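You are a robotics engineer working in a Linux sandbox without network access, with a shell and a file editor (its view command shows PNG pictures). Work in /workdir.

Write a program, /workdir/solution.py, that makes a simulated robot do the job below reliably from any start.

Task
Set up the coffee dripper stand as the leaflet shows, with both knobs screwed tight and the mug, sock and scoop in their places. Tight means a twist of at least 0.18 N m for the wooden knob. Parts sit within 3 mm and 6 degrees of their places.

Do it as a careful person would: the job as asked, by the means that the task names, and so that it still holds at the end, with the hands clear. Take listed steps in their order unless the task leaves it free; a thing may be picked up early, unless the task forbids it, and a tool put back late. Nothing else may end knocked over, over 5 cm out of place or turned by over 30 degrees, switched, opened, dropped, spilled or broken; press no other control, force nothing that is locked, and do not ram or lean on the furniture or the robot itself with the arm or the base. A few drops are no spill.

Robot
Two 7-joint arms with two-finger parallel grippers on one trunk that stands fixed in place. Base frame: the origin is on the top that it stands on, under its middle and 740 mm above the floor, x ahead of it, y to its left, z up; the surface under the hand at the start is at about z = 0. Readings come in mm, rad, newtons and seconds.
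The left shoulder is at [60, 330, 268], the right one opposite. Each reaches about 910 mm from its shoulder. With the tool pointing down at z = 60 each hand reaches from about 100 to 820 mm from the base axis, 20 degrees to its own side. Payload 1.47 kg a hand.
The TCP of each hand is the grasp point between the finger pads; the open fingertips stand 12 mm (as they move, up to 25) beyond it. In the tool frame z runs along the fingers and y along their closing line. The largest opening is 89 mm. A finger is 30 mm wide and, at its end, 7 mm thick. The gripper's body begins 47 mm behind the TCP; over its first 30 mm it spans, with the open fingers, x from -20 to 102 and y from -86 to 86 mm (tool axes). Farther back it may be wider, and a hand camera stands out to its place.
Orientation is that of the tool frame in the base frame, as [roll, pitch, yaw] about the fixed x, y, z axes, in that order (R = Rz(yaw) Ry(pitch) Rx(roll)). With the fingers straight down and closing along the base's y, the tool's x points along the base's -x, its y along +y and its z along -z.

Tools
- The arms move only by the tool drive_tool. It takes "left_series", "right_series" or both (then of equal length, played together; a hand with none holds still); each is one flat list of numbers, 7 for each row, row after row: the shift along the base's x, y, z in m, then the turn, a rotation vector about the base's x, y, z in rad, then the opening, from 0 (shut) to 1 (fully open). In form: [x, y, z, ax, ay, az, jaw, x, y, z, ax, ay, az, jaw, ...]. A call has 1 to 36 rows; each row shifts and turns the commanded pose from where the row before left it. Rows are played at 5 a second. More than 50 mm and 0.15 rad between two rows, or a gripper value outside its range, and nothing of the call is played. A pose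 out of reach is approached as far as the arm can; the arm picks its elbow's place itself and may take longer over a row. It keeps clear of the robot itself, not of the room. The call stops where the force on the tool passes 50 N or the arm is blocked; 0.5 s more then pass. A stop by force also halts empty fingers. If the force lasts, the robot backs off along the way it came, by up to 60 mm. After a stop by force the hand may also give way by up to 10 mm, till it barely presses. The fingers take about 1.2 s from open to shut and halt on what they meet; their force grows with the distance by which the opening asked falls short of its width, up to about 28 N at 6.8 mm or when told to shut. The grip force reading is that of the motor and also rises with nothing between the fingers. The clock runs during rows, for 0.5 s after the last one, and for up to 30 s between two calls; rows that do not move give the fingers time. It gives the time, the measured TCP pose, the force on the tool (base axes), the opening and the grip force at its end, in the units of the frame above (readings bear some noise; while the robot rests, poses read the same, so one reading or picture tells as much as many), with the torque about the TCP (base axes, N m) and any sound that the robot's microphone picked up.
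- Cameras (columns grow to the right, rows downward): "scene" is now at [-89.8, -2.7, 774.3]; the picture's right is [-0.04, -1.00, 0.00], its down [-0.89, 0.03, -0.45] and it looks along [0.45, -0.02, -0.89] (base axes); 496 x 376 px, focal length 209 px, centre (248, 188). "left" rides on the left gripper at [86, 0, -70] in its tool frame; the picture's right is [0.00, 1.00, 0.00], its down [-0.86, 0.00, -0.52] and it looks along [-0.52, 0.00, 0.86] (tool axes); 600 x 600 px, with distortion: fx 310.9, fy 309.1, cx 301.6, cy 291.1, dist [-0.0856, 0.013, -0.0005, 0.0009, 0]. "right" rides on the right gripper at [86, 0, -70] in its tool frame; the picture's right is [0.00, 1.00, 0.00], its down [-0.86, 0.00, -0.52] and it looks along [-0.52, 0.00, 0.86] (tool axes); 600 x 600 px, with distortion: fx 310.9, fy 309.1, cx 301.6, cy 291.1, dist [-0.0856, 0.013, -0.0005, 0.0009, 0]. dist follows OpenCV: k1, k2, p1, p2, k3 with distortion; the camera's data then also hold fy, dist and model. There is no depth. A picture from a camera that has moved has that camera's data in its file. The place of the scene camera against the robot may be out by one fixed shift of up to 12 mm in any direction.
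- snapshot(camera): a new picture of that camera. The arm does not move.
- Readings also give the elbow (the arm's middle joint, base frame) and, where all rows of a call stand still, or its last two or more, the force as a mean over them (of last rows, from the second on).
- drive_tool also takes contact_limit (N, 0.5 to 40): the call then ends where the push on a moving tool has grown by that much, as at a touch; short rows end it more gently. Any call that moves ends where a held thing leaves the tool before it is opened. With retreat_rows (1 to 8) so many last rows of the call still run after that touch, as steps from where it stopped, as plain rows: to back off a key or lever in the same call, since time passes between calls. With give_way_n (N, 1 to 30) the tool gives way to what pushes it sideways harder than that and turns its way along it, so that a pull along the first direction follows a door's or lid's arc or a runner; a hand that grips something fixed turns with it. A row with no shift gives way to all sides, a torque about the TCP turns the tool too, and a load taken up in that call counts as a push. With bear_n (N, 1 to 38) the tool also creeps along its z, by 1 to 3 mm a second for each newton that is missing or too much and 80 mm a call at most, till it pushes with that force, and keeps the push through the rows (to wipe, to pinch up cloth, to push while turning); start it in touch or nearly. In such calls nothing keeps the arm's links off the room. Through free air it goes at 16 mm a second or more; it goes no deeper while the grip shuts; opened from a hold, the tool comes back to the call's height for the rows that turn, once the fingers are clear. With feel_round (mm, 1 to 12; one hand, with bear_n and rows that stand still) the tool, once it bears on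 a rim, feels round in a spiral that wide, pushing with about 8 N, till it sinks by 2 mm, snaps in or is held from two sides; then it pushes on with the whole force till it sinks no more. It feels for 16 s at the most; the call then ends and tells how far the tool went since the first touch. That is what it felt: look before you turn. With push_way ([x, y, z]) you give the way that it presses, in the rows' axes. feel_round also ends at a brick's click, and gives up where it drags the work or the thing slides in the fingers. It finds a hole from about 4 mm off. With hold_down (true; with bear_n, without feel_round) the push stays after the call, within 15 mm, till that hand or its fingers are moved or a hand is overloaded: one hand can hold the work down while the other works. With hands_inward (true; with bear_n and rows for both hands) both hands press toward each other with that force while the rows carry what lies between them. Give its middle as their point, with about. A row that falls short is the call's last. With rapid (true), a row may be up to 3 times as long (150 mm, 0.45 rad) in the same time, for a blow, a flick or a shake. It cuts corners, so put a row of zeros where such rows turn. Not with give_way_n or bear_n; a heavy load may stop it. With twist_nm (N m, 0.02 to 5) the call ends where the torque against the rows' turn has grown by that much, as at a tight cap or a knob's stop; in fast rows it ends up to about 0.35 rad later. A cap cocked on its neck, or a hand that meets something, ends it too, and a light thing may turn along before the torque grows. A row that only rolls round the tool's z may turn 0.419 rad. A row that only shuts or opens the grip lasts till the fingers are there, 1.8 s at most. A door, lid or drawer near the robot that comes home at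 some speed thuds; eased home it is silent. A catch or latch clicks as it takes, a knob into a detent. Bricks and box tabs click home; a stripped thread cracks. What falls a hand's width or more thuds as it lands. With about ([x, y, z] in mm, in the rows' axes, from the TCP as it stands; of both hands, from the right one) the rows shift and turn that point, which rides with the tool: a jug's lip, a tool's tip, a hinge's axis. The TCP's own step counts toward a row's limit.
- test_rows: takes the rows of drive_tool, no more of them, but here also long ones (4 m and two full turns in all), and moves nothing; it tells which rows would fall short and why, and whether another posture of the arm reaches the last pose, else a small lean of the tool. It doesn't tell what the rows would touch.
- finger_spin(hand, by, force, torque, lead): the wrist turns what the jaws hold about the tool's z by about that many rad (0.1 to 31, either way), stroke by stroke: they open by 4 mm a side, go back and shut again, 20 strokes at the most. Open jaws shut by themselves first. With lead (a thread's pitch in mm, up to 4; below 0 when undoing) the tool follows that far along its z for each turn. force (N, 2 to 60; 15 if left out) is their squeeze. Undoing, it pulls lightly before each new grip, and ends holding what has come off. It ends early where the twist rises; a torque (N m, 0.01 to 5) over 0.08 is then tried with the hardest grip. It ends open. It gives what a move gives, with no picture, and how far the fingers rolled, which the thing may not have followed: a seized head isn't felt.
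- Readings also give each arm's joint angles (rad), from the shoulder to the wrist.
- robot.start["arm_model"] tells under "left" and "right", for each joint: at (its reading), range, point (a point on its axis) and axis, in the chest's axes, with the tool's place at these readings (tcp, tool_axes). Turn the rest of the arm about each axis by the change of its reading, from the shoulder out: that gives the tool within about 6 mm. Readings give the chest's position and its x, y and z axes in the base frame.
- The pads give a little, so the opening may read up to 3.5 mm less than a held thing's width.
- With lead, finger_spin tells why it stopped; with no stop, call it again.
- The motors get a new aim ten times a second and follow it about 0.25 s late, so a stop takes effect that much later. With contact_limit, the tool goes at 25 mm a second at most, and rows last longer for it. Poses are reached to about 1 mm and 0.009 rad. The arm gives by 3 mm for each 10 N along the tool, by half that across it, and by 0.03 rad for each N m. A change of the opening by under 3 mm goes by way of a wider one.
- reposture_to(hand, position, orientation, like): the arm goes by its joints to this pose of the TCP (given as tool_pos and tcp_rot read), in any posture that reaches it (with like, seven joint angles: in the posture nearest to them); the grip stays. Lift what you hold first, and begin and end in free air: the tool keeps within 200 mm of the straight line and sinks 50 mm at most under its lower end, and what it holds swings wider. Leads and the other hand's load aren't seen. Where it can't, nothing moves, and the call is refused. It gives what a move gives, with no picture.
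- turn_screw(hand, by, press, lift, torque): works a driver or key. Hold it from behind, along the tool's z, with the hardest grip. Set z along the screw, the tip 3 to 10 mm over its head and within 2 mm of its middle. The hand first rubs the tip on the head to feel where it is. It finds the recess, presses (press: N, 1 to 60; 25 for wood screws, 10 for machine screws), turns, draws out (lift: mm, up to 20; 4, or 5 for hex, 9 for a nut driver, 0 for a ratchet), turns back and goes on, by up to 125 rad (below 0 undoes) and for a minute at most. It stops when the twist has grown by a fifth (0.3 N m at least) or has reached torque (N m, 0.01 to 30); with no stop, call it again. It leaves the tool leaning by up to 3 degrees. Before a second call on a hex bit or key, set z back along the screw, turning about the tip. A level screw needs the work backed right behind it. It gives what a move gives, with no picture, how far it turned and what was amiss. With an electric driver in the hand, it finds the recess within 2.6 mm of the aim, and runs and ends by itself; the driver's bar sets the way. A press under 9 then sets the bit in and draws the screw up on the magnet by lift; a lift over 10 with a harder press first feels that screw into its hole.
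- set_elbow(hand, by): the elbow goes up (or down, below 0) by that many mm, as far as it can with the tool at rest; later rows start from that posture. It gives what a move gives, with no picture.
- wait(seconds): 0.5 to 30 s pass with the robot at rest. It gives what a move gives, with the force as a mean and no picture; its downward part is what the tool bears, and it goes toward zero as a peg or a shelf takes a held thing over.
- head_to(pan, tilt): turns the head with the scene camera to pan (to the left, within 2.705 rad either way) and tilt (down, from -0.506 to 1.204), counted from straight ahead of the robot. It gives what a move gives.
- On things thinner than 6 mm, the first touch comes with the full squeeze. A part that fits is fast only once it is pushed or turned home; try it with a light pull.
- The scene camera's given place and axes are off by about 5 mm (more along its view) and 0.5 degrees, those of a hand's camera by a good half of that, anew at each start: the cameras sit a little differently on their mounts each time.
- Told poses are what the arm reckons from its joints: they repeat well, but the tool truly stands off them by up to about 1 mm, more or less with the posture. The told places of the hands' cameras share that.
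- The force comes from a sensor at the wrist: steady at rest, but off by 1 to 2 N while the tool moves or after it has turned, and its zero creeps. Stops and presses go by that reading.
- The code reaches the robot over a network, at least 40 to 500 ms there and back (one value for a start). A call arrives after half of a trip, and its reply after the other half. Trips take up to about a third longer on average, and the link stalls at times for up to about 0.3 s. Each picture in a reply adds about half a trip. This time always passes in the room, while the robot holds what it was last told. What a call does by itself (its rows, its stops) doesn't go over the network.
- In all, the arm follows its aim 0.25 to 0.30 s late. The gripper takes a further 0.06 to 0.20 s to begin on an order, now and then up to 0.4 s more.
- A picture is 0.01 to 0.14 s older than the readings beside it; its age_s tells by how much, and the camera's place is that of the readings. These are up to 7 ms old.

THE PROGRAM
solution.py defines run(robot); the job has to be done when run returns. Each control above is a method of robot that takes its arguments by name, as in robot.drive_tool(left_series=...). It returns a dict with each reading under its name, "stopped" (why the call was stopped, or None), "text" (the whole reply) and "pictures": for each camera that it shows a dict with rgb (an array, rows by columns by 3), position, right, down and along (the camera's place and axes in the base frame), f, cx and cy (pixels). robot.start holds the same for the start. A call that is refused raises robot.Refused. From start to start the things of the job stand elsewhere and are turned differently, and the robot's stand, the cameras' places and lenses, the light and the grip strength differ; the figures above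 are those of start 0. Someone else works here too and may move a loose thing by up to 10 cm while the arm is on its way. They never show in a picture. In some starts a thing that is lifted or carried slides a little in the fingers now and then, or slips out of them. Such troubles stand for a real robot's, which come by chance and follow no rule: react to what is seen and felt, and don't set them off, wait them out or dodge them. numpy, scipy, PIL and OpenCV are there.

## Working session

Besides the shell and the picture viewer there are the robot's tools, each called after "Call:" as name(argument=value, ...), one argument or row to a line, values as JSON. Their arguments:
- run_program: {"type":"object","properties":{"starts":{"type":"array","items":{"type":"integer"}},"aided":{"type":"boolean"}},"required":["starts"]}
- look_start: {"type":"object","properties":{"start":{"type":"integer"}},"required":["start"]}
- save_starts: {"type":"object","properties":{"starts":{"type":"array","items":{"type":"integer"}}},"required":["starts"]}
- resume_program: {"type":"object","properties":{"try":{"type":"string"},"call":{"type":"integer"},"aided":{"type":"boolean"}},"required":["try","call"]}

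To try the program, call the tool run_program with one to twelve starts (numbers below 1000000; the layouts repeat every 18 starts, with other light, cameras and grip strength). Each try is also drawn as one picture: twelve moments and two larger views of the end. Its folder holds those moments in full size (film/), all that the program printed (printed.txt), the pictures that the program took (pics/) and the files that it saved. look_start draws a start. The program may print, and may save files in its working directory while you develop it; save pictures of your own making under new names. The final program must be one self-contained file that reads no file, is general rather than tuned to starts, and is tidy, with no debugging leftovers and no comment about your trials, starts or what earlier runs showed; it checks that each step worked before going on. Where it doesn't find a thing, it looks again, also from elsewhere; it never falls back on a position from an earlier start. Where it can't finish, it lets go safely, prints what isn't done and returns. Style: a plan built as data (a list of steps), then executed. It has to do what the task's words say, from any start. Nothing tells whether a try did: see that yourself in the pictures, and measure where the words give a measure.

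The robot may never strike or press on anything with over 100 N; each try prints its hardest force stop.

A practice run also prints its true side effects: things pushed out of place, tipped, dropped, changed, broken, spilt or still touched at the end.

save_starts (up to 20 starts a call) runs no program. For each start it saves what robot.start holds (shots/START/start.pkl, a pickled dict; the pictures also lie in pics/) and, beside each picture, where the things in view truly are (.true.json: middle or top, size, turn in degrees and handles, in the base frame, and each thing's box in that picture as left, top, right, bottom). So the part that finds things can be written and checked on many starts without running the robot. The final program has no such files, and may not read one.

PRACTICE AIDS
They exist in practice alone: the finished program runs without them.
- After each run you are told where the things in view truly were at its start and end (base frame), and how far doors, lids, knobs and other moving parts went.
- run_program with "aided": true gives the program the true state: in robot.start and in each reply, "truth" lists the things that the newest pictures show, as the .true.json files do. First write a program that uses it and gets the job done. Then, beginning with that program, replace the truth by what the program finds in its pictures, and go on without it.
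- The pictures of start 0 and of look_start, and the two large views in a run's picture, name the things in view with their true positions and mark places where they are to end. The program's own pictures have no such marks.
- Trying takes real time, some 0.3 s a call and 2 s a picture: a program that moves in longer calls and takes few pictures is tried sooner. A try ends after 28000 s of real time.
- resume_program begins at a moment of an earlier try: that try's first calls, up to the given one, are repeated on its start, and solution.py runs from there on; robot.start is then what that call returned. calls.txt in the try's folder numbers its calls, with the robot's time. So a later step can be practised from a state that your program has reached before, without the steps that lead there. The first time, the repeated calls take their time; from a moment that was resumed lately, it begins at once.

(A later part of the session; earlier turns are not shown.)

```bash
cd /workdir; cat dev/r_full.py; echo ------; cut -c1-220 runs/023_start142/trace.txt | head -120
```

```text
TRACE = open('trace.txt', 'w'); WK = []
def tr(*a): print('%4d %4.0f' % (CALLS[0], WK[0].body.readings['clock']), *a, file=TRACE, flush=True)
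def spy(cls, name, before=None, after=None):
    old = getattr(cls, name)
    def new(self, *a, **k):
        if before: before(self, *a, **k)
        t = time.process_time()
        try: r = old(self, *a, **k)
        except Trouble as e:
            if name in ('advance', 'calibrate', 'review', 'adjust'): tr('  TROUBLE', e)
            raise
        if after: after(self, r, time.process_time() - t, *a, **k)
        return r
    setattr(cls, name, new)
def stepof(thing): return next((s for s in PLAN if s.part == thing.name), None)
def mis(thing):
    try: return np.round(WK[0].misfit(stepof(thing)), 1)
    except Exception: return ''
KIND = {'dripper base': BASE, 'dripper post': POST, 'dripper top': TOP, 'enamel mug': MUG, 'cotton coffee sock': SOCK, 'coffee scoop': SCOOP, 'wooden knob': KNOB}
def truth_of(thing):
    items = [t for l in LOG[-3:][::-1] for t in l['truth'] or [] if KIND.get(t['name']) is thing.shape]
    if not items or thing.pose is None: return ''
    t = min(items, key=lambda t: round(norm(np.array(t['centre']) - thing.centre) / 15))
    return 'belief %s %.0f/%.0f true %s %.0f/%.0f' % (thing.centre.round(1), heading(thing.pose[:3, 0]), tilt_of(thing.pose), t['centre'], t['yaw'], t['tilt'])
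def sup(s): return '%.2f/%d' % (s.share, s.count)
spy(Worker, '__init__', after=lambda s, r, t, *a: WK.append(s))
spy(Worker, 'advance', before=lambda s, st: tr('==', st.title))
spy(Worker, 'review', before=lambda s: tr('== review'))
spy(Worker, 'next_leg', after=lambda s, r, t, st, th: tr('  leg', th.name, r and (r.hand, r.end.final, round(r.cost, 1)), 'cpu %.0f' % t))
spy(Worker, 'check', after=lambda s, r, t, st, v: tr('  checked', st.part, st in s.done, mis(s.world[st.part])))
spy(Eyes, 'measure_on_stand', after=lambda s, r, t, th, v, *a: tr('   on stand', th.name, len(v), sup(r), mis(th), truth_of(th)))
spy(Eyes, 'measure_loose', after=lambda s, r, t, th, v, *a: tr('   loose', th.name, len(v), sup(r), truth_of(th)))
spy(Eyes, 'is_still_at', after=lambda s, r, t, th, p, *a: tr('   still', th.name, r, np.round(gap(th.pose, p), 1), truth_of(th)))
spy(Eyes, 'find_again', before=lambda s, th, *a: tr('   FIND AGAIN', th.name))
spy(Hands, 'lower', before=lambda s, st, h, tool, f: AIM.__setitem__(slice(None), [tool]), after=lambda s, r, t, st, h, tool, f: (AIM.clear(), tr('   lower', r, difference(tool, s.world.tool[h])[:3].round(1))))
AIM = []
spy(Body, 'glide', after=lambda s, r, t, h, *p, **f: AIM and f.get('contact_limit') and tr('    touch', r, difference(AIM[0], s.world.tool[h])[:3].round(1)))
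spy(Hands, 'has_caught', after=lambda s, r, t, h, w: tr('   CAUGHT', r, w, s.body.readings[h + '_force']))
spy(Body, 'edge_toward', before=lambda s, h, j: tr('   EDGE', h), after=lambda s, r, t, h, j: tr('   edged', r, np.round(gap(s.world.tool[h], tool_pose(h, j)))))
spy(Eyes, 'find_leaflet', after=lambda s, r, t, v: tr('   leaflet', len(v), s.world['leaflet'].pose is not None and (s.world['leaflet'].centre.round(), heading(s.world['leaflet'].pose[:3, 0]).round()), [(t['centre'], t['yaw']) for l in LOG for t in l['truth'] or [] if t['name'] == 'leaflet'][:1]))
spy(Hands, 'grip', after=lambda s, r, t, th, h, g: th.seat is None and tr('   grip', h, s.world.opening[h], g.width))
spy(Hands, 'adjust', before=lambda s, th, a: tr('   adjust', th.name, np.round(gap(th.pose, a), 1)))
spy(Body, 'roll', after=lambda s, r, t, h, a, p, **f: f and tr('    roll %.0f pace %.0f' % (a, p), f, r, 'o', s.world.opening[h], 'T', s.readings[h + '_torque'][2], 'yaw %.0f' % heading(s.world.tool[h][:3, 0])))
spy(Body, 'travel', after=lambda s, r, t, o: t > 6 and tr('   slow travel', r, 'cpu %.0f' % t))
def verdict():
    """Errors against the true base, from the newest truth."""
    seen = {}
    for l in LOG[-12:]:
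        for t in l['truth'] or []: seen[t['name'], round(t['centre'][0] / 40), round(t['centre'][1] / 40)] = t
    bases = [t for t in seen.values() if t['name'] == 'dripper base']
    if not bases: return
    B = on_table(*bases[-1]['centre'][:2], bases[-1]['yaw']); out = []
    for st in PLAN:
        th = WK[0].world[st.part]; c = apply(B @ st.seat, th.shape.centre)
        items = [t for t in seen.values() if KIND.get(t['name']) is th.shape]
        if not items: out.append(st.part + ' ?'); continue
        t = min(items, key=lambda t: norm(t['centre'] - c))
        out.append('%s %s t%.0f' % (st.part, np.int_(np.round(t['centre'] - c)), t['tilt']) + (' y%.0f' % wrap(t['yaw'] - heading((B @ st.seat)[:3, 0])) if st.askew else ''))
    print('VERDICT', '; '.join(out)); tr('VERDICT', '; '.join(out))
real_run = run
def run(robot):
    try: real_run(robot)
    except Exception: traceback.print_exc()
    print('cpu %.0f pics %d' % (time.process_time(), len(LOG))); verdict(); save_log()
------
  18   27    leaflet 8 (array([379., 497., 132.]), np.float64(40.0)) [([369.0, 519.0, 133.0], 41.0)]
  24   44    loose base 6 0.88/843 belief [251.6 139.2  11. ] -11/0 true [250.0, 139.0, 11.0] -11/0
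  24   44    loose top 6 0.91/884 belief [524.8 270.5   7. ] -49/0 true [524.0, 274.0, 7.0] 131/0
  24   44    loose post A 6 0.86/532 belief [234.2 -45.6  10. ] -26/90 true [231.0, -47.0, 10.0] 41/90
  24   44    loose post B 6 0.98/320 belief [159.7 -61.8  10. ] -56/90 true [157.0, -64.0, 10.0] 49/90
  24   44    loose mug 6 0.68/111 belief [ 200.8 -306.6   33. ] 133/0 true [197.0, -310.0, 33.0] 133/0
  24   44    loose beaker 6 0.56/109 
  24   44    loose sock 6 0.99/130 belief [ 133.9 -174.3   56.2] 17/1 true [130.0, -178.0, 60.0] 17/0
  24   44    loose block 6 0.96/240 
  24   44    loose scoop 6 0.93/280 belief [604.5 222.4  15.1] 15/88 true [607.0, 226.0, 9.0] 15/86
  24   44    loose knob A 6 0.55/240 belief [390.   22.9  12.5] 0/0 true [388.0, 22.0, 13.0] -7/0
  24   44    loose knob B 6 0.73/114 belief [612.5 119.7  12.5] -0/0 true [613.0, 123.0, 13.0] 48/0
  37   95    loose base 6 0.90/1955 belief [249.1 138.6  11. ] -11/0 true [250.0, 139.0, 11.0] -11/0
  37   95 == mug into the recess
  39  101    loose mug 1 0.83/137 belief [ 197.5 -310.2   33. ] 133/0 true [197.0, -310.0, 33.0] 133/0
  39  101   leg mug ('right', True, np.float64(5.6)) cpu 0
  43  109    still mug True [1.3 0. ] belief [ 198.8 -309.7   33. ] 133/0 true [197.0, -310.0, 33.0] 133/0
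  46  113    still mug True [0.9 0. ] belief [ 199.7 -309.5   33. ] 133/0 true [197.0, -310.0, 33.0] 133/0
  47  116    grip right 56.7 57
  56  132    on stand mug 3 0.75/414 [ 3.1 25.2  1.1  0.2] belief [243.1 132.6  76.5] -130/1 true [244.0, 132.0, 76.0] -130/0
  59  138     touch True [0.  0.2 0.5]
  61  138    on stand mug 2 0.77/312 [1.  0.6 1.6 2.4] belief [241.3 135.7  51.9] -127/2 true [242.0, 134.0, 51.0] -130/0
  61  138    lower True [0.  0.2 0.5]
  67  150    on stand mug 2 0.72/289 [ 2.3 -0.   0.  -3. ] belief [241.1 134.2  51.1] -133/0 true [242.0, 134.0, 51.0] -130/0
  67  150   checked mug True [ 0.  0.  0. -3.]
  69  154    loose post A 1 0.98/243 belief [230.9 -47.   10. ] -37/90 true [231.0, -47.0, 10.0] 41/90
  71  157    loose post B 1 1.00/227 belief [156.3 -63.6  10. ] -42/90 true [157.0, -64.0, 10.0] 49/90
  71  157   leg post A ('right', True, np.float64(5.0)) cpu 0
  71  157   leg post B ('left', True, np.float64(6.0)) cpu 0
  71  157   leg post B ('left', False, np.float64(10.6)) cpu 1
  71  157   leg post A ('left', True, np.float64(4.4)) cpu 0
  71  157   leg post A ('left', True, np.float64(4.4)) cpu 0
  71  157   leg post B ('left', False, np.float64(10.2)) cpu 1
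  71  157   leg post B ('left', True, np.float64(6.0)) cpu 0
  71  157   leg post A ('left', True, np.float64(4.9)) cpu 0
  71  157 == right post into its socket
  73  163    loose post B 1 1.00/226 belief [156.  -63.5  10. ] -44/90 true [157.0, -64.0, 10.0] 49/90
  73  163   leg post B ('left', True, np.float64(6.0)) cpu 0
  78  173    still post B True [3.8 0.1] belief [157.9 -66.7  10. ] -44/90 true [157.0, -64.0, 10.0] 49/90
  82  178    still post B True [0.9 0. ] belief [157.3 -66.   10. ] -44/90 true [157.0, -64.0, 10.0] 49/90
  83  180    grip left 20.0 20
  93  198    on stand post B 3 0.86/504 [ 1.2 45.7  0.5 88.7] belief [316.  133.9 163.8] 78/0 true [316.0, 131.0, 164.0] -11/0
 100  210     touch True [ 0.   0.1 -0.7]
 103  212    on stand post B 2 0.90/326 [ 0.6  2.5  0.3 89.6] belief [316.7 132.4 120.5] 79/0 true [317.0, 131.0, 118.0] -10/0
 103  212    lower True [ 0.4 -0.3 -0.9]
 107  217    on stand post B 2 0.83/448 [ 0.5  0.6  0.7 89.5] belief [317.4 132.8 118.7] 79/1 true [317.0, 131.0, 118.0] -10/0
 107  217   checked post B True [ 0.  -0.   0.  89.5]
 107  217 == left post into its socket
 109  222    loose post A 1 0.99/245 belief [230.  -48.3  10. ] -39/90 true [231.0, -47.0, 10.0] 41/90
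 109  222   leg post A ('left', True, np.float64(4.8)) cpu 0
 111  225    still post A True [1.3 0. ] belief [231.3 -48.8  10. ] -39/90 true [231.0, -47.0, 10.0] 41/90
 114  229    still post A True [0.2 0. ] belief [231.3 -49.   10. ] -39/90 true [231.0, -47.0, 10.0] 41/90
 115  231    grip left 20.0 20
 126  250    on stand post A 2 0.85/352 [ 5.4 45.7  0.6 91.4] belief [183.  159.1 163.8] 80/1 true [183.0, 159.0, 164.0] -11/0
 133  270     touch True [-0.4 -0.6 15. ]
 139  278     touch True [ 1.4 -0.3 14.7]
 142  281     touch True [-1.2 -0.1 14.9]
 148  289     touch True [-0.1  0.9 14.6]
 155  298     touch True [ 0.1 -1.5 14.6]
 162  307     touch True [ 1.4  0.5 14.7]
 165  310     touch True [ 1.7 -1.5 14.8]
 172  319     touch True [-0.5  1.1 14.8]
 179  328     touch True [-1.6 -1.  14.9]
 180  329    lower False [-0.9 -1.1 18.8]
 181  331   TROUBLE the post A did not go in
 181  331 == left post into its socket
 181  331   leg post A ('left', True, np.float64(6.3)) cpu 0
 185  335    on stand post A 2 0.89/327 [ 0.3 45.1  0.4 89.5] belief [186.  156.4 163.1] 79/0 true [187.0, 156.0, 163.0] -13/1
 192  355     touch True [-0.6 -0.7 15.3]
 197  362     touch True [ 1.1 -0.6 15.6]
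 204  371     touch True [-1.1  0.  15.7]
 209  377     touch True [ 0.2  1.  15.6]
 215  384     touch True [ 0.2 -0.6 15.5]
 220  390     touch True [ 1.6  1.5 15.5]
 224  395     touch True [ 1.4 -2.1 15.3]
 231  404     touch True [-0.6  1.2 15.5]
 234  407     touch True [-1.3 -1.2 15.4]
 235  408    lower False [-1.5 -1.1 18.8]
 236  410   TROUBLE the post A did not go in
 236  410 == left post into its socket
 236  410   leg post A ('left', True, np.float64(9.3)) cpu 0
 240  413    on stand post A 2 0.91/330 [ 1.1 44.8  0.4 90.5] belief [186.3 156.6 162.9] 80/0 true [187.0, 156.0, 162.0] -12/0
 244  428     touch True [ 0.   0.1 15.2]
 249  434     touch True [ 1.3 -0.  15.3]
 256  443     touch True [-1.1  0.2 15.3]
 261  449     touch True [-0.1  1.4 15.3]
 268  458     touch True [-0.1 -1.1 15.3]
 274  466     touch True [ 1.2  1.3 15.5]
 281  475     touch True [ 1.1 -1.2 15.1]
 288  484     touch True [-0.5  0.8 15.5]
 294  491     touch True [-1.1 -1.5 15.3]
 295  492    lower False [-1.2 -1.5 18.8]
 296  494   TROUBLE the post A did not go in
 296  494 == left post into its socket
 296  494   leg post A ('left', False, np.float64(8.6)) cpu 1
 302  506 == left post into its socket
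 304  508    loose post A 1 0.93/236 belief [217.9 -48.2  10.1] -132/90 true [218.0, -50.0, 10.0] -135/90
 304  508   leg post A ('left', True, np.float64(5.1)) cpu 0
 308  516    still post A True [3.4 0. ] belief [218.4 -51.6  10.1] -132/90 true [218.0, -50.0, 10.0] -135/90
 312  521    still post A True [0. 0.] belief [218.4 -51.6  10.1] -132/90 true [218.0, -50.0, 10.0] -135/90
 313  523    grip left 20.0 20
 321  534    on stand post A 2 0.74/296 [ 1.6 45.8  0.4 90.8] belief [187.8 156.4 163.9] 80/0 true [187.0, 156.0, 162.0] -11/0
 325  552     touch True [-1.1 -0.3  2.2]
 328  554    on stand post A 2 0.77/312 [ 1.8  2.1  0.5 89.9] belief [184.7 156.  120.2] 79/0 true [184.0, 156.0, 118.0] -11/1
 328  554    lower True [-0.7 -0.7  2. ]
 332  560    on stand post A 2 0.80/369 [ 0.5  0.6  0.4 89.5] belief [185.8 156.4 118.7] 79/0 true [184.0, 156.0, 118.0] -11/0
 332  560   checked post A True [ 0.   0.   0.  89.5]
 332  560 == top over the studs
 336  570    loose top 1 0.85/356 belief [525.9 274.1   7. ] -49/0 true [524.0, 274.0, 7.0] 131/0
 336  570   leg top ('left', True, np.float64(4.4)) cpu 0
 339  574    still top True [3.2 0.1] belief [523.1 275.8   7. ] -49/0 true [524.0, 274.0, 7.0] 131/0
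 344  580    still top True [0.7 0.1] belief [523.3 275.1   7. ] -49/0 true [524.0, 274.0, 7.0] 131/0
 345  582    grip left 18.4 20.6
 357  604    on stand top 3 0.27/579 [  1.1  45.    0.1 179.7] belief [252.4 143.7 259. ] 169/0 true [252.0, 144.0, 249.0] -12/1
 357  604    on stand top 3 0.63/610 [  2.1  35.4   0.5 178.7] belief [253.5 144.6 249.5] 168/1 true [252.0, 144.0, 249.0] -12/1
 357  604   TROUBLE the top has shifted in the fingers
 357  604 == top over the studs
 357  604   leg top ('left', True, np.float64(3.5)) cpu 0
 366  627    on stand top 3 0.62/558 [  0.1  45.4   0.2 178.8] belief [251.9 144.8 259.5] 168/0 true [251.0, 144.0, 258.0] -11/0
 369  635     touch True [ 0.4 -0.   2.6]
```

```bash
cd /workdir; echo; for r in 141 144; do echo "#### $r"; grep -v -E "roll|loose|leg |still" runs/023_start$r/trace.txt | cut -c1-150 | awk '{ if ($3=="touch") printf "%s%s%s%s ", $5,$6","$7",",$8","$9,$10; else print }' ; done
```

```text
#### 141
  17   25    leaflet 8 (array([-237.,   25.,  132.]), np.float64(136.0)) [([-249.0, 14.0, 133.0], 136.0)]
  41  106 == mug into the recess
  54  127    grip right 56.9 57
  69  154    on stand mug 3 0.89/414 [ 2.2 24.4  1.6  2.2] belief [144.   96.   75.8] -21/2 true [145.0, 96.0, 76.0] -23/0
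[-0.80.1,-0.2],,   78  164    on stand mug 2 0.85/284 [0.5 1.  0.7 0.6] belief [143.1  97.8  52. ] -23/1 true [145.0, 97.0, 51.0] -25/1
  78  164    lower True [-0.8  0.1 -0.2]
  86  180    on stand mug 2 0.77/315 [ 0.6  0.   0.  -1.5] belief [142.3  97.7  51.1] -25/0 true [144.0, 97.0, 51.0] -25/0
  86  180   checked mug True [ 0.   0.   0.  -1.5]
  90  188 == left post into its socket
 101  206    grip left 20.0 20
 111  222    on stand post A 3 0.90/540 [ 4.7 43.7  0.3 88.7] belief [136.9  35.4 161.7] -176/0 true [137.0, 35.0, 162.0] 95/0
[0.1,-0.2,12.8],  118  231    on stand post A 2 0.83/363 [ 3.6  0.9  0.9 90.4] belief [141.8  34.4 119. ] -174/1 true [141.0, 34.0, 118.0] 97/0
 118  231    lower True [-0.5 -0.4 -0.2]
 122  236    on stand post A 2 0.86/427 [ 7.   0.5  0.6 92.5] belief [141.5  34.7 118.5] -172/1 true [141.0, 34.0, 118.0] 97/0
 127  246    on stand post A 2 0.94/449 [ 1.2  1.4  0.1 91.2] belief [139.1  34.  119.5] -174/0 true [141.0, 34.0, 118.0] 97/0
 127  246   checked post A True [ 0.   0.   0.  91.2]
 127  246 == right post into its socket
 138  262    grip left 20.0 20
 145  272    on stand post B 2 0.85/407 [ 2.3 44.4  0.9 93.1] belief [126.4 170.4 162.4] -172/1 true [127.0, 170.0, 162.0] 95/0
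[0.6,0.2,15.5], [0.5,0.1,15.4], [-1.40.2,15.4],, [0.7,0.9,15.6], [-0.2-1.,15.2],, [1.7,1.2,15.4], [0.5,-1.3,15.5], [-1.1.3,15.6],, [-1.-1.8,15.4],,  206  360    lower False [-1.  -0.8 18.9]
 207  361   TROUBLE the post B did not go in
 207  361 == right post into its socket
 217  379    on stand post B 3 0.85/544 [  7.2  43.9   1.6 -90.9] belief [130.1 171.5 161.9] 4/2 true [130.0, 171.0, 161.0] -88/2
[0.80.1,0.6],,  226  392    on stand post B 2 0.85/415 [  1.3   1.2   0.1 -89.9] belief [128.3 170.3 119.2] 6/0 true [128.0, 170.0, 118.0] -87/0
 226  392    lower True [ 1.3  0.6 -0. ]
 230  397    on stand post B 2 0.92/474 [  1.1   0.7   0.2 -89.6] belief [128.2 170.3 118.8] 6/0 true [128.0, 170.0, 118.0] -87/0
 230  397   checked post B True [  0.    0.    0.  -89.6]
 230  397 == top over the studs
 242  418    grip right 18.4 20.6
 255  441    on stand top 3 0.70/662 [   2.    46.6    0.5 -179.4] belief [134.5 101.  260.7] -84/1 true [136.0, 101.0, 260.0] -84/0
[0.20.6,0.4],,  261  450    on stand top 2 0.66/417 [  0.7  -0.    0.4 179.9] belief [133.3 103.2 214. ] -85/0 true [135.0, 103.0, 214.0] -84/0
 261  450    lower True [0.2 0.6 0.4]
 265  455    on stand top 2 0.59/500 [   1.1    0.6    0.8 -178.6] belief [134.3 102.9 214.7] -84/1 true [134.0, 103.0, 214.0] -84/0
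 265  455   checked top True [   0.    -0.     0.  -178.6]
 271  467    FIND AGAIN knob B
 274  474 == left knob screwed tight
 283  490    grip right 27.5 27.5
 297  514    on stand knob A 3 0.64/129 [ 0.9 25.6  1.2 -0.1] belief [140.5  33.2 259.2] 95/1 true [141.0, 33.0, 259.0] -19/1
[-0.10.3,6.1],,  306  525    on stand knob A 2 0.65/84 [ 0.4  6.8  1.1 -0.2] belief [139.9  34.4 240.3] 95/1 true [141.0, 34.0, 239.0] -19/0
 306  525    lower True [-0.1  0.3  6.1]
 311  533    on stand knob A 2 0.61/101 [  1.4   4.9   1.6 -59.9] belief [141.7  34.4 238.4] 36/2 true [141.0, 34.0, 239.0] -78/0
 311  533   checked knob A False [  0.    4.9   0.  -59.9]
 311  533 == left knob screwed tight
 382  692    on stand knob A 2 0.63/83 [  1.6  -1.3   1.5 -59.9] belief [141.2  34.7 232.3] 35/1 true [141.0, 34.0, 233.0] -35/0
 382  692   checked knob A True [  0.    0.    0.  -59.9]
 382  692 == right knob screwed tight
 392  709   TROUBLE the knob B is not where it was
 392  709 == right knob screwed tight
 394  711    FIND AGAIN knob B
 403  730    grip left 28.1 27.5
 410  745    on stand knob B 2 0.89/38 [   2.    25.1    5.1 -179.6] belief [128.4 170.9 258.6] -85/5 true [130.0, 169.0, 260.0] -6/4
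[-0.2-0.4,5.2],,  419  780    on stand knob B 2 0.00/0 [  0.3   5.3   0.2 179.9] belief [127.5 171.  238.8] -85/0 true [129.0, 170.0, 240.0] -7/0
 419  780    lower True [-0.2 -0.4  5.2]
 424  787    on stand knob B 2 0.81/53 [  0.8   5.3   0.3 157.8] belief [127.9 169.9 238.8] -107/0 true [128.0, 169.0, 239.0] -28/0
 424  787   checked knob B False [  0.    5.3   0.  157.8]
 424  787 == right knob screwed tight
 428  795    on stand knob B 2 0.56/18 [  0.5   4.8   0.2 157.8] belief [127.8 170.2 238.4] -107/0 true [128.0, 169.0, 239.0] -28/0
 428  795   checked knob B False [  0.    4.8   0.  157.8]
 428  795   TROUBLE the left arm cannot get there with the knob B
 433  820 == right knob screwed tight
 498  982    on stand knob B 2 0.52/27 [  1.9  -0.    0.1 157.8] belief [128.7 170.7 233.5] -107/0 true [128.0, 169.0, 233.0] -21/0
 498  982   checked knob B True [  0.    0.    0.  157.8]
 498  982 == sock into the top
 508  999   TROUBLE the fingers met something on their way to the sock
 508  999 == sock into the top
 520 1020   TROUBLE the sock is not where it was
 520 1020 == sock into the top
 533 1041    grip right 13.7 14
 542 1056    on stand sock 3 0.74/456 [  3.4 100.4   3.1  11.2] belief [164.5 111.1 290.4] 106/3 true [165.0, 112.0, 290.0] 106/3
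[0.4,-0.1,-0.1],  548 1074    on stand sock 2 0.85/157 [ 1.4  0.1  0.7 13.9] belief [161.5 111.1 189. ] 109/1 true [162.0, 112.0, 189.0] 110/1
 548 1074    lower True [ 0.4 -0.1 -0.1]
 555 1087    on stand sock 2 0.91/404 [ 0.3 -0.6  1.9 15.2] belief [161.8 114.3 189.3] 110/2 true [162.0, 113.0, 189.0] 110/0
 555 1087   checked sock False [ 0.   0.   0.  15.2]
 555 1087 == sock into the top
 555 1087    adjust sock [ 0.  15.2]
 570 1117    on stand sock 2 0.98/372 [ 0.6 -0.2  0.5  0.4] belief [163.1 105.4 189.1] 95/1 true [163.0, 105.0, 189.0] 95/0
 570 1117   checked sock True [ 0.  -0.   0.   0.4]
 570 1117 == scoop into its hole
 580 1140    grip left 34.0 34
 587 1153 == scoop into its hole
 597 1172    grip left 34.0 34
 607 1197    on stand scoop 3 0.88/302 [   0.6   45.8    0.9 -135.1] belief [176.2 173.4 107.4] -40/1 true [177.0, 174.0, 107.0] -40/1
[-0.4-0.3,-0.3],,  614 1209    on stand scoop 2 0.96/209 [   0.5   -0.1    0.9 -135.4] belief [175.8 173.4  61.5] -40/1 true [177.0, 174.0, 62.0] -40/0
 614 1209    lower True [-0.4 -0.3 -0.3]
 621 1225    on stand scoop 2 0.97/181 [   0.4    0.2    0.4 -133.3] belief [175.8 173.4  61.8] -38/0 true [177.0, 174.0, 62.0] -40/0
 621 1225   checked scoop False [   0.     0.     0.  -133.3]
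 621 1225 == scoop into its hole
 621 1225    adjust scoop [  0.  133.3]
 638 1261    on stand scoop 2 0.93/131 [  0.4  -0.1   0.5 -75.3] belief [175.1 176.3  61.5] 20/1 true [175.0, 176.0, 62.0] 21/0
 638 1261   checked scoop False [  0.    0.    0.  -75.3]
 638 1261 == scoop into its hole
 638 1261    adjust scoop [ 0.  75.3]
 656 1299    on stand scoop 2 0.95/130 [  0.3  -0.3   0.2 -12.1] belief [174.4 177.7  61.3] 84/0 true [175.0, 178.0, 62.0] 84/0
 656 1299   checked scoop False [  0.    0.    0.  -12.1]
 656 1299 == scoop into its hole
 656 1299    adjust scoop [ 0.  12.1]
 671 1326    on stand scoop 2 0.91/146 [ 0.2 -1.2  0.7  1.8] belief [174.3 177.5  60.5] 98/1 true [175.0, 178.0, 62.0] 97/0
 671 1326   checked scoop True [0.  0.  0.  1.8]
 671 1326 == review
 678 1340    on stand mug 3 0.63/209 [ 1.5  0.   0.  -2.6] belief [141.4 101.   51.1] -25/0 true [145.0, 101.0, 51.0] -24/0
 678 1340   checked mug True [ 0.   0.   0.  -2.6]
 678 1340    on stand post A 3 0.99/248 [ 0.8  0.5  0.1 88.8] belief [140.4  37.2 118.6] -175/0 true [143.0, 38.0, 118.0] 96/0
 678 1340   checked post A True [ 0.   0.   0.  88.8]
 678 1340    on stand post B 3 0.86/243 [  0.7   0.5   0.3 -88.4] belief [125.4 172.7 118.6] 8/0 true [127.0, 173.0, 118.0] -86/0
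 678 1340   checked post B True [  0.    0.    0.  -88.4]
 678 1340    on stand top 3 0.79/263 [   1.1    0.5    0.3 -179.2] belief [132.8 105.9 214.6] -83/0 true [135.0, 106.0, 214.0] -83/0
 678 1340   checked top True [   0.     0.     0.  -179.2]
 678 1340    on stand knob A 3 0.71/87 [  1.9  -0.3   0.3 -59.9] belief [142.   37.6 233.2] 36/0 true [143.0, 38.0, 233.0] -34/0
 678 1340   checked knob A True [  0.    0.    0.  -59.9]
 678 1340    on stand knob B 3 0.66/77 [  0.9   0.    1.5 157.8] belief [126.4 173.2 233.6] -106/1 true [127.0, 173.0, 233.0] -20/0
 678 1340   checked knob B True [  0.    0.    0.  157.8]
 678 1340    on stand sock 3 0.87/279 [ 0.7 -0.   0.2  0.6] belief [162.1 108.7 189.3] 97/0 true [164.0, 109.0, 189.0] 97/0
 678 1340   checked sock True [0.  0.  0.  0.6]
 678 1340    on stand scoop 3 0.80/142 [ 0.3 -0.5  0.6  2.4] belief [173.8 177.4  61.2] 99/0 true [175.0, 178.0, 62.0] 97/0
 678 1340   checked scoop True [0.  0.  0.  2.4]
 680 1374 VERDICT mug [0 0 0] t0 y-1; post A [1 0 0] t0; post B [-1  0  0] t0; top [0 1 0] t0; knob A [1 0 0] t0; knob B [-1  0  0] t0; sock [0 0 0] t
#### 144
  16   22    leaflet 8 (array([295., 521., 132.]), np.float64(47.0)) [([282.0, 536.0, 133.0], 47.0)]
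  35   91    adjust base [ 0. 50.]
  44  117    grip right 41.2 43.2
  49  126 == mug into the recess
  56  144   TROUBLE the mug is not where it was
  56  144 == mug into the recess
  58  147    FIND AGAIN mug
  72  174    grip left 56.8 57
  85  197    on stand mug 3 0.80/399 [ 3.6 23.9  0.9  3.4] belief [201.5 158.1  74.5] -23/1 true [203.0, 157.0, 75.0] -23/1
[0.1,0.3,-0.5],   93  207    on stand mug 2 0.81/300 [ 0.7 -0.6  0.6  0.6] belief [199.  154.8  50.2] -26/1 true [200.0, 154.0, 51.0] -26/0
  93  207    lower True [ 0.1  0.3 -0.5]
  99  219    on stand mug 2 0.81/313 [0.6 0.1 0.  0.6] belief [199.  156.1  50.9] -26/0 true [200.0, 155.0, 51.0] -26/0
  99  219   checked mug True [0.  0.  0.  0.6]
 103  226 == left post into its socket
 117  254    grip left 20.0 20
 125  266    on stand post A 3 0.83/511 [ 3.6 45.2  0.3 -0.2] belief [190.8  92.9 162.9] 93/0 true [191.0, 92.0, 162.0] 3/0
[0.4,0.9,16.2], [1.,-0.3,16.4], [-0.3-0.2,16.3],, [0.3,0.8,16.3], [0.6,-1.3,16.6], [1.4,1.6,16.6], [1.1,-1.2,16.4], [-1.20.8,16.3],, [-0.9-1.3,16.3],,  171  326    lower False [-1.3 -1.4 18.7]
 172  328   TROUBLE the post A did not go in
 172  328 == left post into its socket
 186  356    on stand post A 3 0.85/552 [ 5.3 43.7  0.1  0.9] belief [186.1  93.5 161.4] 94/0 true [187.0, 93.0, 161.0] 3/0
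[0.1,0.1,17.3], [1.4,0.,17.5], [-1.-0.7,7.5],,  205  381    on stand post A 2 0.87/426 [0.9 0.5 0.3 1. ] belief [190.4  92.4 118.1] 93/0 true [191.0, 91.0, 118.0] 2/0
 205  381    lower True [-0.4 -0.6  2. ]
 209  387    on stand post A 2 0.80/521 [0.7 0.8 0.5 1.3] belief [190.6  92.7 118.5] 94/0 true [192.0, 91.0, 118.0] 2/0
 209  387   checked post A True [0.  0.  0.  1.3]
 209  387 == right post into its socket
 209  387   TROUBLE there is no free way for the arm
 214  414 == right post into its socket
 226  434    grip left 20.0 20
 233  446    on stand post B 2 0.89/350 [ 2.  45.2  0.3 91.9] belief [183.  228.8 163.2] -175/0 true [184.0, 228.0, 162.0] 93/0
[0.5,0.3,15.8], [2.2,0.1,14.1],  250  480    on stand post B 2 0.89/356 [ 1.9  1.7  0.3 90.7] belief [183.7 227.9 119.7] -176/0 true [185.0, 227.0, 118.0] 91/0
 250  480    lower True [ 1.9 -0.2  0.6]
 254  485    on stand post B 2 0.94/437 [ 3.3  0.3  0.1 89.9] belief [185.1 227.7 118.4] -177/0 true [185.0, 227.0, 118.0] 91/0
 254  485   checked post B True [ 0.   0.   0.  89.9]
 254  485 == top over the studs
 268  511    grip right 18.8 20.6
 280  535    on stand top 3 0.71/581 [ 4.5 45.7  0.2 -0.9] belief [183.5 161.  259.6] 92/0 true [185.0, 162.0, 259.0] -89/0
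[-0.10.7,0.6],,  286  546    on stand top 2 0.76/380 [ 0.7  0.8  0.6 -0.2] belief [187.7 160.9 214.6] 92/1 true [189.0, 161.0, 214.0] -88/1
 286  546    lower True [-0.1  0.7  0.6]
 290  551    on stand top 2 0.70/516 [ 0.8  0.1  0.4 -0.4] belief [187.7 160.4 214. ] 92/1 true [188.0, 160.0, 214.0] -88/0
 290  551   checked top True [ 0.   0.   0.  -0.4]
 294  560 == left knob screwed tight
 305  582    grip right 26.8 27.5
 312  594    on stand knob A 3 0.74/159 [ 2.  24.4  1.7 -0.1] belief [192.9  90.6 257.6] 93/2 true [193.0, 91.0, 258.0] 18/0
[-0.0.3,6.,],  322  607    on stand knob A 2 0.73/93 [1.2 5.6 0.5 0.3] belief [191.4  92.  238.8] 93/0 true [191.0, 92.0, 239.0] 19/0
 322  607    lower True [-0.   0.3  6. ]
 327  616    on stand knob A 2 0.69/111 [  3.    4.9   0.6 -59.9] belief [191.5  91.2 238.1] 33/1 true [192.0, 92.0, 239.0] -41/0
 327  616   checked knob A False [  0.    4.9   0.  -59.9]
 327  616 == left knob screwed tight
 406  797    on stand knob A 2 0.51/35 [  0.4  -0.3   0.3 -59.9] belief [189.9  92.4 232.9] 32/0 true [191.0, 92.0, 233.0] -2/0
 406  797   checked knob A True [  0.    0.    0.  -59.9]
 406  797 == right knob screwed tight
 417  822    grip right 28.0 27.5
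 426  844    on stand knob B 3 0.90/172 [ 1.7 25.   0.4 -0.1] belief [185.1 229.8 258.6] 92/1 true [185.0, 229.0, 258.0] 52/0
[-0.3-0.1,6.,],  436  859    on stand knob B 2 0.72/99 [0.8 5.5 2.  0.4] belief [183.1 228.4 239.1] 93/2 true [184.0, 228.0, 240.0] 54/0
 436  859    lower True [-0.3 -0.1  6. ]
 441  868    on stand knob B 2 0.79/105 [  2.4   5.4   1.4 -60. ] belief [184.8 228.3 238.9] 32/1 true [185.0, 228.0, 239.0] -5/0
 441  868   checked knob B False [  0.    5.4   0.  -60. ]
 441  868 == right knob screwed tight
 577 1125    on stand knob B 2 0.81/77 [  1.1  -0.7   1.  -59.9] belief [187.6 226.8 232.9] 31/1 true [189.0, 226.0, 234.0] 53/0
 577 1125   checked knob B True [  0.    0.    0.  -59.9]
 577 1125 == sock into the top
 589 1149    grip left 14.0 14
 594 1159    on stand sock 1 0.73/273 [  0.3 100.8   3.2  -2.7] belief [217.9 159.6 290.5] 88/3 true [218.0, 160.0, 289.0] 88/2
[-0.3-0.1,1.8],,  604 1197    on stand sock 2 0.82/138 [ 2.4  1.5  1.  -0.4] belief [217.3 163.2 190.4] 90/1 true [217.0, 162.0, 189.0] 91/1
 604 1197    lower True [-0.3 -0.1  1.8]
 610 1210    on stand sock 2 0.98/395 [ 3.4 -0.2  2.7 -0.5] belief [217.7 161.3 189. ] 90/3 true [218.0, 162.0, 189.0] 91/0
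 610 1210   checked sock False [ 3.4 -0.2  2.7 -0.5]
 610 1210 == sock into the top
 610 1210    adjust sock [3.4 2.8]
 628 1246    on stand sock 2 0.97/387 [ 1.5 -0.5  2.4 -0.7] belief [217.1 160.7 188.6] 90/2 true [218.0, 160.0, 189.0] 91/0
 628 1246   checked sock True [ 1.5 -0.5  2.4 -0.7]
 628 1246 == scoop into its hole
 640 1272    grip left 34.0 34
 648 1286    on stand scoop 3 0.89/197 [  1.2  44.4   1.  149.9] belief [235.5 230.6 106. ] -119/1 true [237.0, 228.0, 107.0] -117/0
[-0.10.5,-0.8],,  653 1296    on stand scoop 2 0.87/106 [  1.8  -0.8   1.5 149.9] belief [236.9 229.4  60.8] -119/2 true [238.0, 227.0, 62.0] -117/1
 653 1296    lower True [-0.1  0.5 -0.8]
 659 1309    on stand scoop 2 0.90/113 [  0.7  -1.    0.5 151.9] belief [235.9 228.6  60.6] -117/1 true [237.0, 227.0, 62.0] -118/0
 659 1309   checked scoop False [  0.    0.    0.  151.9]
 659 1309 == scoop into its hole
 659 1309    adjust scoop [  0.  151.9]
 678 1354    on stand scoop 2 0.89/99 [ 0.1 -0.6  0.4 50.1] belief [237.5 224.6  61. ] 140/1 true [238.0, 223.0, 62.0] 141/0
 678 1354   checked scoop False [ 0.  -0.   0.  50.1]
 678 1354 == scoop into its hole
 678 1354    adjust scoop [ 0.  50.1]
 691 1385    on stand scoop 2 0.92/100 [ 0.3 -0.2  3.8  1. ] belief [237.  228.   61.3] 91/4 true [238.0, 227.0, 62.0] 90/4
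 691 1385   checked scoop False [ 0.3 -0.2  3.8  1. ]
 691 1385 == scoop into its hole
 691 1385    adjust scoop [0.4 3.9]
 706 1418    on stand scoop 2 0.87/136 [ 0.8 -0.2  0.2  0.7] belief [238.2 223.8  61.4] 90/0 true [239.0, 224.0, 62.0] 90/0
 706 1418   checked scoop True [ 0.  -0.   0.   0.7]
 706 1418 == review
 712 1432    on stand mug 3 0.66/200 [ 0.6 -0.   0.   2.4] belief [198.  149.9  50.9] -27/0 true [201.0, 151.0, 51.0] -29/0
 712 1432   checked mug True [ 0.  -0.   0.   2.4]
 712 1432    on stand post A 3 0.99/232 [ 0.8  0.4  0.2 -2.7] belief [187.8  87.3 118.1] 87/0 true [190.0, 88.0, 118.0] -2/0
 712 1432   checked post A True [ 0.  -0.   0.  -2.7]
 712 1432    on stand post B 3 0.97/246 [ 0.5  0.2  0.3 89.2] belief [188.2 223.1 118.2] 179/0 true [191.0, 223.0, 118.0] 87/0
 712 1432   checked post B True [ 0.   0.   0.  89.2]
 712 1432    on stand top 3 0.89/254 [ 0.7 -0.   0.7  0.1] belief [187.3 154.9 213.8] 90/1 true [190.0, 156.0, 214.0] -90/0
 712 1432   checked top True [0.  0.  0.  0.1]
 712 1432    on stand knob A 3 0.75/84 [  0.4  -0.6   0.5 -59.9] belief [187.7  87.2 232.6] 30/1 true [190.0, 88.0, 233.0] -4/0
 712 1432   checked knob A True [  0.   -0.    0.  -59.9]
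 712 1432    on stand knob B 3 0.62/69 [  0.3  -0.8   0.4 -59.9] belief [188.2 222.6 232.7] 30/1 true [191.0, 223.0, 234.0] 51/0
 712 1432   checked knob B True [  0.    0.    0.  -59.9]
 712 1432    on stand sock 3 0.89/276 [ 1.9 -0.2  0.4 -0.1] belief [216.7 156.9 188.9] 89/1 true [218.0, 157.0, 189.0] 89/0
 712 1432   checked sock True [ 0.   0.   0.  -0.1]
 712 1432    on stand scoop 3 0.93/137 [ 0.8 -1.   0.6  1.6] belief [237.5 223.3  60.6] 91/0 true [239.0, 224.0, 62.0] 90/0
 712 1432   checked scoop True [ 0.  -0.   0.   1.6]
 714 1462 VERDICT mug [1 0 0] t0 y0; post A [0 0 0] t0; post B [ 1 -1  0] t0; top [0 0 0] t0; knob A [0 0 0] t0; knob B [ 1 -1  0] t0; sock [-1  1  0]
```

```bash
cd /workdir; grep -h -o "stopped[^\"]\{0,100\}" runs/023_start148/calls.txt | sort | uniq -c | sort -rn | head; head -c 600 runs/023_start148/calls.txt; cat dev/logged.py; grep -n -B3 -A12 "slipped" runs/023_start148/trace.txt | cut -c1-170
```

```text
1 1.8 s head_to
2 1.9 s snapshot
3 3.8 s head_to
4 3.8 s snapshot
5 7.2 s head_to
6 7.2 s snapshot
7 9.2 s head_to
8 9.2 s snapshot
9 11.9 s head_to
10 11.9 s snapshot
11 15.0 s drive_tool
12 15.1 s snapshot
13 16.4 s drive_tool
14 16.5 s snapshot
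15 19.9 s reposture_to
16 22.6 s reposture_to
17 25.4 s reposture_to
18 25.4 s snapshot
19 36.9 s reposture_to
20 36.9 s snapshot
21 39.1 s reposture_to
22 39.2 s snapshot
23 42.1 s reposture_to
24 42.2 s snapshot
25 74.5 s reposture_to
26 74.6 s snapshot
27 79.1 s reposture_to
28 81.9 s reposture_to
29 81.9 s snapshot
30 85.0 s reposture_to
31 85.1 import pickle, time, traceback, sys
np.set_printoptions(precision=2, suppress=True, linewidth=170)
LOG, BELIEF, CALLS = [], {}, [0]
def belief(body):
    w = body.world
    return dict(table=w.table, mounts={k: v.copy() for k, v in EYES[0].mounts.items()} if EYES else None, jaw=dict(body.jaw),
                things={t.name: (t.pose, t.holder, t.in_tool, t.seat) for t in w.things})
EYES = []
_eyes_init = Eyes.__init__
def _init(self, body): _eyes_init(self, body); EYES[:] = [self]
Eyes.__init__ = _init
_call = Body.call
def _counted(self, control, **arguments):
    f, names = sys._getframe(1), []
    while f and len(names) < 12: names.append(f.f_code.co_name); f = f.f_back
    BELIEF[CALLS[0]] = dict(belief(self), next=(control, arguments), stack=names, state={k: v for k, v in self.readings.items() if k not in ("pictures", "arm_model", "truth")})
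    CALLS[0] += 1
    reply = _call(self, control, **arguments)
    for line in reply["text"].split("\n"):
        if any(word in line for word in ("leant", "sound", "heard", "thud", "left the")): print("   !!", CALLS[0], control, line[:150])
    if control == "snapshot":
        camera = arguments["camera"]
        pic = dict(reply["pictures"][camera]); pic["rgb"] = cv2.imencode(".png", np.asarray(pic["rgb"]))[1]
        LOG.append(dict(BELIEF[CALLS[0] - 1], call=CALLS[0], cam=camera, pic=pic, truth=reply.get("truth"), tag=''))
    return reply
Body.call = _counted
def save_log(): pickle.dump(LOG, open('log.pkl', 'wb')); pickle.dump(BELIEF, open('belief.pkl', 'wb'))
def show(w):
    print('  ', '; '.join('%s %s' % (t.name, None if t.pose is None else '%s %.0f %.0f' % (t.centre.round(), heading(t.pose[:3, 0]), tilt_of(t.pose))) for t in w.things))
def restore(robot, b, call=0):
    w = World(); w.table = b['table']; CALLS[0] = call
    for t in w.things: t.pose, t.holder, t.in_tool, t.seat = b['things'][t.name]
    robot.start = {**b['state'], **robot.start}
    body = Body(robot, w); eyes = Eyes(body); eyes.mounts.update(b['mounts'])
    body.jaw = b.get('jaw') or {h: 0.0 if w.load_of(h) else w.opening[h] / FULL_OPENING for h in HANDS}
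    return w, body, eyes
54- 132  234    still post B True [1. 0.] belief [285.2 -27.   10. ] 71/90 true [285.0, -27.0, 10.0] 33/90
55- 135  237    still post B True [0.3 0. ] belief [285.3 -26.6  10. ] 71/90 true [285.0, -27.0, 10.0] 33/90
56- 136  239    grip right 20.0 20
57: 138  242   TROUBLE the post B slipped out of the fingers
58- 138  242 == right post into its socket
59- 140  245    loose post B 1 0.02/243 belief [274.8 -35.   10. ] 0/90 true [285.0, -30.0, 10.0] 32/90
60- 140  245    FIND AGAIN post B
61- 140  245    loose post B 1 0.99/241 belief [286.1 -30.   10. ] -139/90 true [285.0, -30.0, 10.0] 32/90
62- 142  248    loose post B 1 0.99/241 belief [286.  -28.5  10. ] -75/90 true [285.0, -30.0, 10.0] 32/90
63- 142  248   leg post B ('right', True, np.float64(4.5)) cpu 0
64- 146  256    still post B True [1.2 0. ] belief [284.7 -28.5  10. ] -75/90 true [285.0, -30.0, 10.0] 32/90
65- 150  260    still post B True [0.7 0. ] belief [284.4 -29.1  10. ] -75/90 true [285.0, -30.0, 10.0] 32/90
66- 151  262    grip right 20.0 20
67- 164  286    on stand post B 3 0.90/554 [ 4.3 45.1  0.2 88.2] belief [311.5  90.8 162.9] -38/0 true [312.0, 91.0, 163.0] 54/0
68- 168  292     touch True [ 0.3  0.2 15.6]
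69- 175  300     touch True [ 1.1  0.  15.7]
--
182- 514  920    still scoop True [1.5 0. ] belief [607.5 187.7   9.1] 25/86 true [608.0, 186.0, 9.0] 25/86
183- 519  926    still scoop True [0.4 0.1] belief [607.5 188.1   9. ] 25/86 true [608.0, 186.0, 9.0] 25/86
184- 520  928    grip left 33.9 34
185: 523  935   TROUBLE the scoop slipped out of the fingers
186- 523  935 == scoop into its hole
187- 524  937   TROUBLE the left arm was stopped on its way
188- 524  937 == scoop into its hole
189- 527  941    loose scoop 1 0.06/121 belief [344.3 -33.7   8.5] 0/86 true [366.0, -40.0, 9.0] 92/86
190- 527  941    FIND AGAIN scoop
191- 527  941    loose scoop 1 1.00/130 belief [366.  -39.6  10.2] 92/87 true [366.0, -40.0, 9.0] 92/86
192- 529  945    loose scoop 1 0.99/111 belief [364.  -40.5   7.5] 91/88 true [366.0, -40.0, 9.0] 92/86
193- 529  945   leg scoop ('right', True, np.float64(10.4)) cpu 2
194- 533  954    still scoop True [1.1 0.8] belief [364.4 -38.8   7.2] 92/88 true [366.0, -40.0, 9.0] 92/86
195- 536  957    still scoop True [0.8 0.1] belief [364.3 -39.    8. ] 92/88 true [366.0, -40.0, 9.0] 92/86
196- 537  959    grip right 33.9 34
197- 545  974    on stand scoop 1 1.00/73 [   2.5   44.3    1.3 -150.3] belief [271.8 123.3 105.5] 83/1 true [271.0, 122.0, 108.0] 83/2
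```

```bash
cd /workdir; grep -n "scoop" runs/023_start139/trace.txt | cut -c1-170 | head -80; cat dev/replay.py; cat dev/calls.py
```

```text
10:  24   42    loose scoop 6 0.97/269 belief [417.8 284.    6.2] -135/87 true [416.0, 283.0, 9.0] -135/86
158: 485  882 == scoop into its hole
159: 488  889    loose scoop 1 1.00/132 belief [416.7 285.2   8.5] -135/85 true [416.0, 283.0, 9.0] -135/86
160: 488  889   leg scoop ('right', True, np.float64(10.7)) cpu 7
161: 493  907    still scoop True [2.6 0. ] belief [414.3 284.4   9.1] -135/86 true [416.0, 283.0, 9.0] -135/86
162: 497  912    still scoop True [1.5 0.1] belief [414.8 284.    7.6] -135/86 true [416.0, 283.0, 9.0] -135/86
164: 509  932    on stand scoop 3 0.72/282 [   4.9   42.3    2.3 -119.3] belief [368.2 -11.4 103.6] -165/2 true [374.0, -12.0, 104.0] -166/9
175: 549  984   TROUBLE the scoop did not go in
176: 549  984 == scoop into its hole
177: 549  984   leg scoop ('right', True, np.float64(11.6)) cpu 7
180: 561 1010    on stand scoop 3 0.50/248 [   2.2   42.7    0.5 -165.1] belief [365.  -14.6 104.1] 149/1 true [370.0, -26.0, 105.0] 149/14
181: 561 1010    on stand scoop 3 0.66/254 [  22.7   43.5   10.9 -162.9] belief [364.1 -25.6 103.9] 151/11 true [370.0, -26.0, 105.0] 149/14
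182: 561 1010   TROUBLE the scoop has shifted in the fingers
183: 561 1010 == scoop into its hole
184: 561 1010   leg scoop ('right', True, np.float64(10.3)) cpu 3
189: 575 1047    on stand scoop 3 0.76/298 [   7.3   46.5    4.6 -134.9] belief [367.1 -10.8 107.7] 179/5 true [372.0, -11.0, 108.0] 176/9
200: 624 1107   TROUBLE the scoop did not go in
201: 624 1107 == scoop into its hole
202: 624 1107   leg scoop ('right', True, np.float64(12.0)) cpu 7
205: 635 1132    on stand scoop 3 0.91/261 [  10.5   43.1    6.2 -164.6] belief [366.5 -17.6 104.2] 149/6 true [366.0, -18.0, 104.0] 147/6
206: 635 1132   TROUBLE the scoop has shifted in the fingers
207: 635 1132 == scoop into its hole
208: 635 1132   leg scoop ('right', True, np.float64(10.5)) cpu 7
209: 647 1163    on stand scoop 3 0.97/289 [   3.4   42.9    5.6 -107.5] belief [366.4 -13.3 104.1] -154/6 true [365.0, -14.0, 105.0] -155/6
210: 647 1163   TROUBLE the scoop has shifted in the fingers
211: 647 1163 == scoop into its hole
212: 647 1163   leg scoop ('right', True, np.float64(12.0)) cpu 7
213: 657 1187    on stand scoop 3 0.91/157 [   3.9   45.7    0.9 -165.9] belief [367.6  -8.8 107.1] 148/1 true [366.0, -11.0, 108.0] 147/1
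215: 662 1195    on stand scoop 2 0.95/86 [   1.7   -0.3    2.2 -166. ] belief [369.5 -10.4  61.2] 148/2 true [368.0, -13.0, 62.0] 148/0
217: 670 1211    on stand scoop 2 0.93/138 [   0.4    0.1    0.5 -165.9] belief [368.5 -11.   61.5] 148/0 true [368.0, -14.0, 62.0] 148/0
218: 670 1211   checked scoop False [   0.     0.     0.  -165.9]
219: 670 1211 == scoop into its hole
220: 670 1211    adjust scoop [  0.  165.9]
221: 675 1224    still scoop True [2.4 0.3] belief [370.  -10.2  61.5] 148/0 true [368.0, -14.0, 62.0] 148/0
222: 686 1247    on stand scoop 2 0.97/156 [  0.7   0.    4.8 -67.9] belief [371.7  -8.8  61.3] -114/5 true [371.0, -11.0, 62.0] -114/5
223: 686 1247   checked scoop False [  0.7   0.    4.8 -67.9]
224: 686 1247 == scoop into its hole
225: 686 1247    adjust scoop [ 0.7 68.1]
226: 692 1264    still scoop True [3.8 0.2] belief [375.5  -9.   61.3] -114/5 true [371.0, -11.0, 62.0] -114/5
227: 705 1288    on stand scoop 2 0.89/142 [ 0.5 -0.4  0.6 -0.6] belief [368.3 -10.9  61.1] -46/1 true [368.0, -14.0, 62.0] -46/0
228: 705 1288   checked scoop True [ 0.   0.   0.  -0.6]
244: 713 1304    on stand scoop 3 0.89/134 [ 0.2 -1.1  0.6  0.5] belief [367.6 -10.8  60.4] -46/0 true [368.0, -14.0, 62.0] -46/0
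245: 713 1304   checked scoop True [0.  0.  0.  0.5]
246: 715 1328 VERDICT mug [ 1 -1  0] t0 y1; post A [1 0 0] t0; post B [0 0 0] t0; top [0 1 0] t0; knob A [1 0 0] t0; knob B [0 0 0] t0; sock [0 1 0] t0 y1; scoop [ 1 -1  
from data import *
def case(run,call,n=3):
    """world and the last n views up to a call"""
    L=[l for l in load(run) if l['call']<=call][-n:]
    M={k:v.copy() for k,v in L[-1]['mounts'].items()}
    V=logged_views(L,range(len(L)),M); w=logged_world(L[-1])
    e=Eyes.__new__(Eyes); e.world=w; e.mounts=M
    return w,e,V,L
def truth(L,name):
    return next((t for l in L[::-1] for t in l['truth'] or [] if name in t['name']),None)
from data import *
def calls(run,a,b,names=()):
    B=beliefs(run); L={l['call']:l for l in pickle.load(open(f'/workdir/runs/{run}/log.pkl','rb'))}
    for k in range(a,b+1):
        if k not in B: break
        c,arg=B[k-1]['next']; s=B[k]['state']; h=arg.get('hand') or arg.get('camera') or ('left' if 'left_series' in arg else 'right')
        if c=='snapshot':
            print(k,'snap',h,'; '.join('%s %s y%.0f t%.0f'%(t['name'].split()[-1],np.int_(t['centre']),t['yaw'],t['tilt']) for t in L[k]['truth'] or [] if any(n in t['name'] for n in names))); continue
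        if h not in HANDS: print(k,c); continue
        rows=np.reshape(arg.get(h+'_series',[0]*7),(-1,7))
        print(k,c[:5],h[0],B[k-1]['stack'][1 if c!='drive_tool' else 2],B[k-1]['stack'][3],len(rows),(rows.sum(0)[:3]*1000).round(1),{x:y for x,y in arg.items() if x in('contact_limit','twist_nm','bear_n')} or '','->',np.array(s[h+'_tool_pos']),'o',s[h+'_opening'],'F',np.array(s[h+'_force']),'STOP' if s.get('stopped') else '')
if __name__=='__main__': calls(sys.argv[1],int(sys.argv[2]),int(sys.argv[3]),sys.argv[4:])
```

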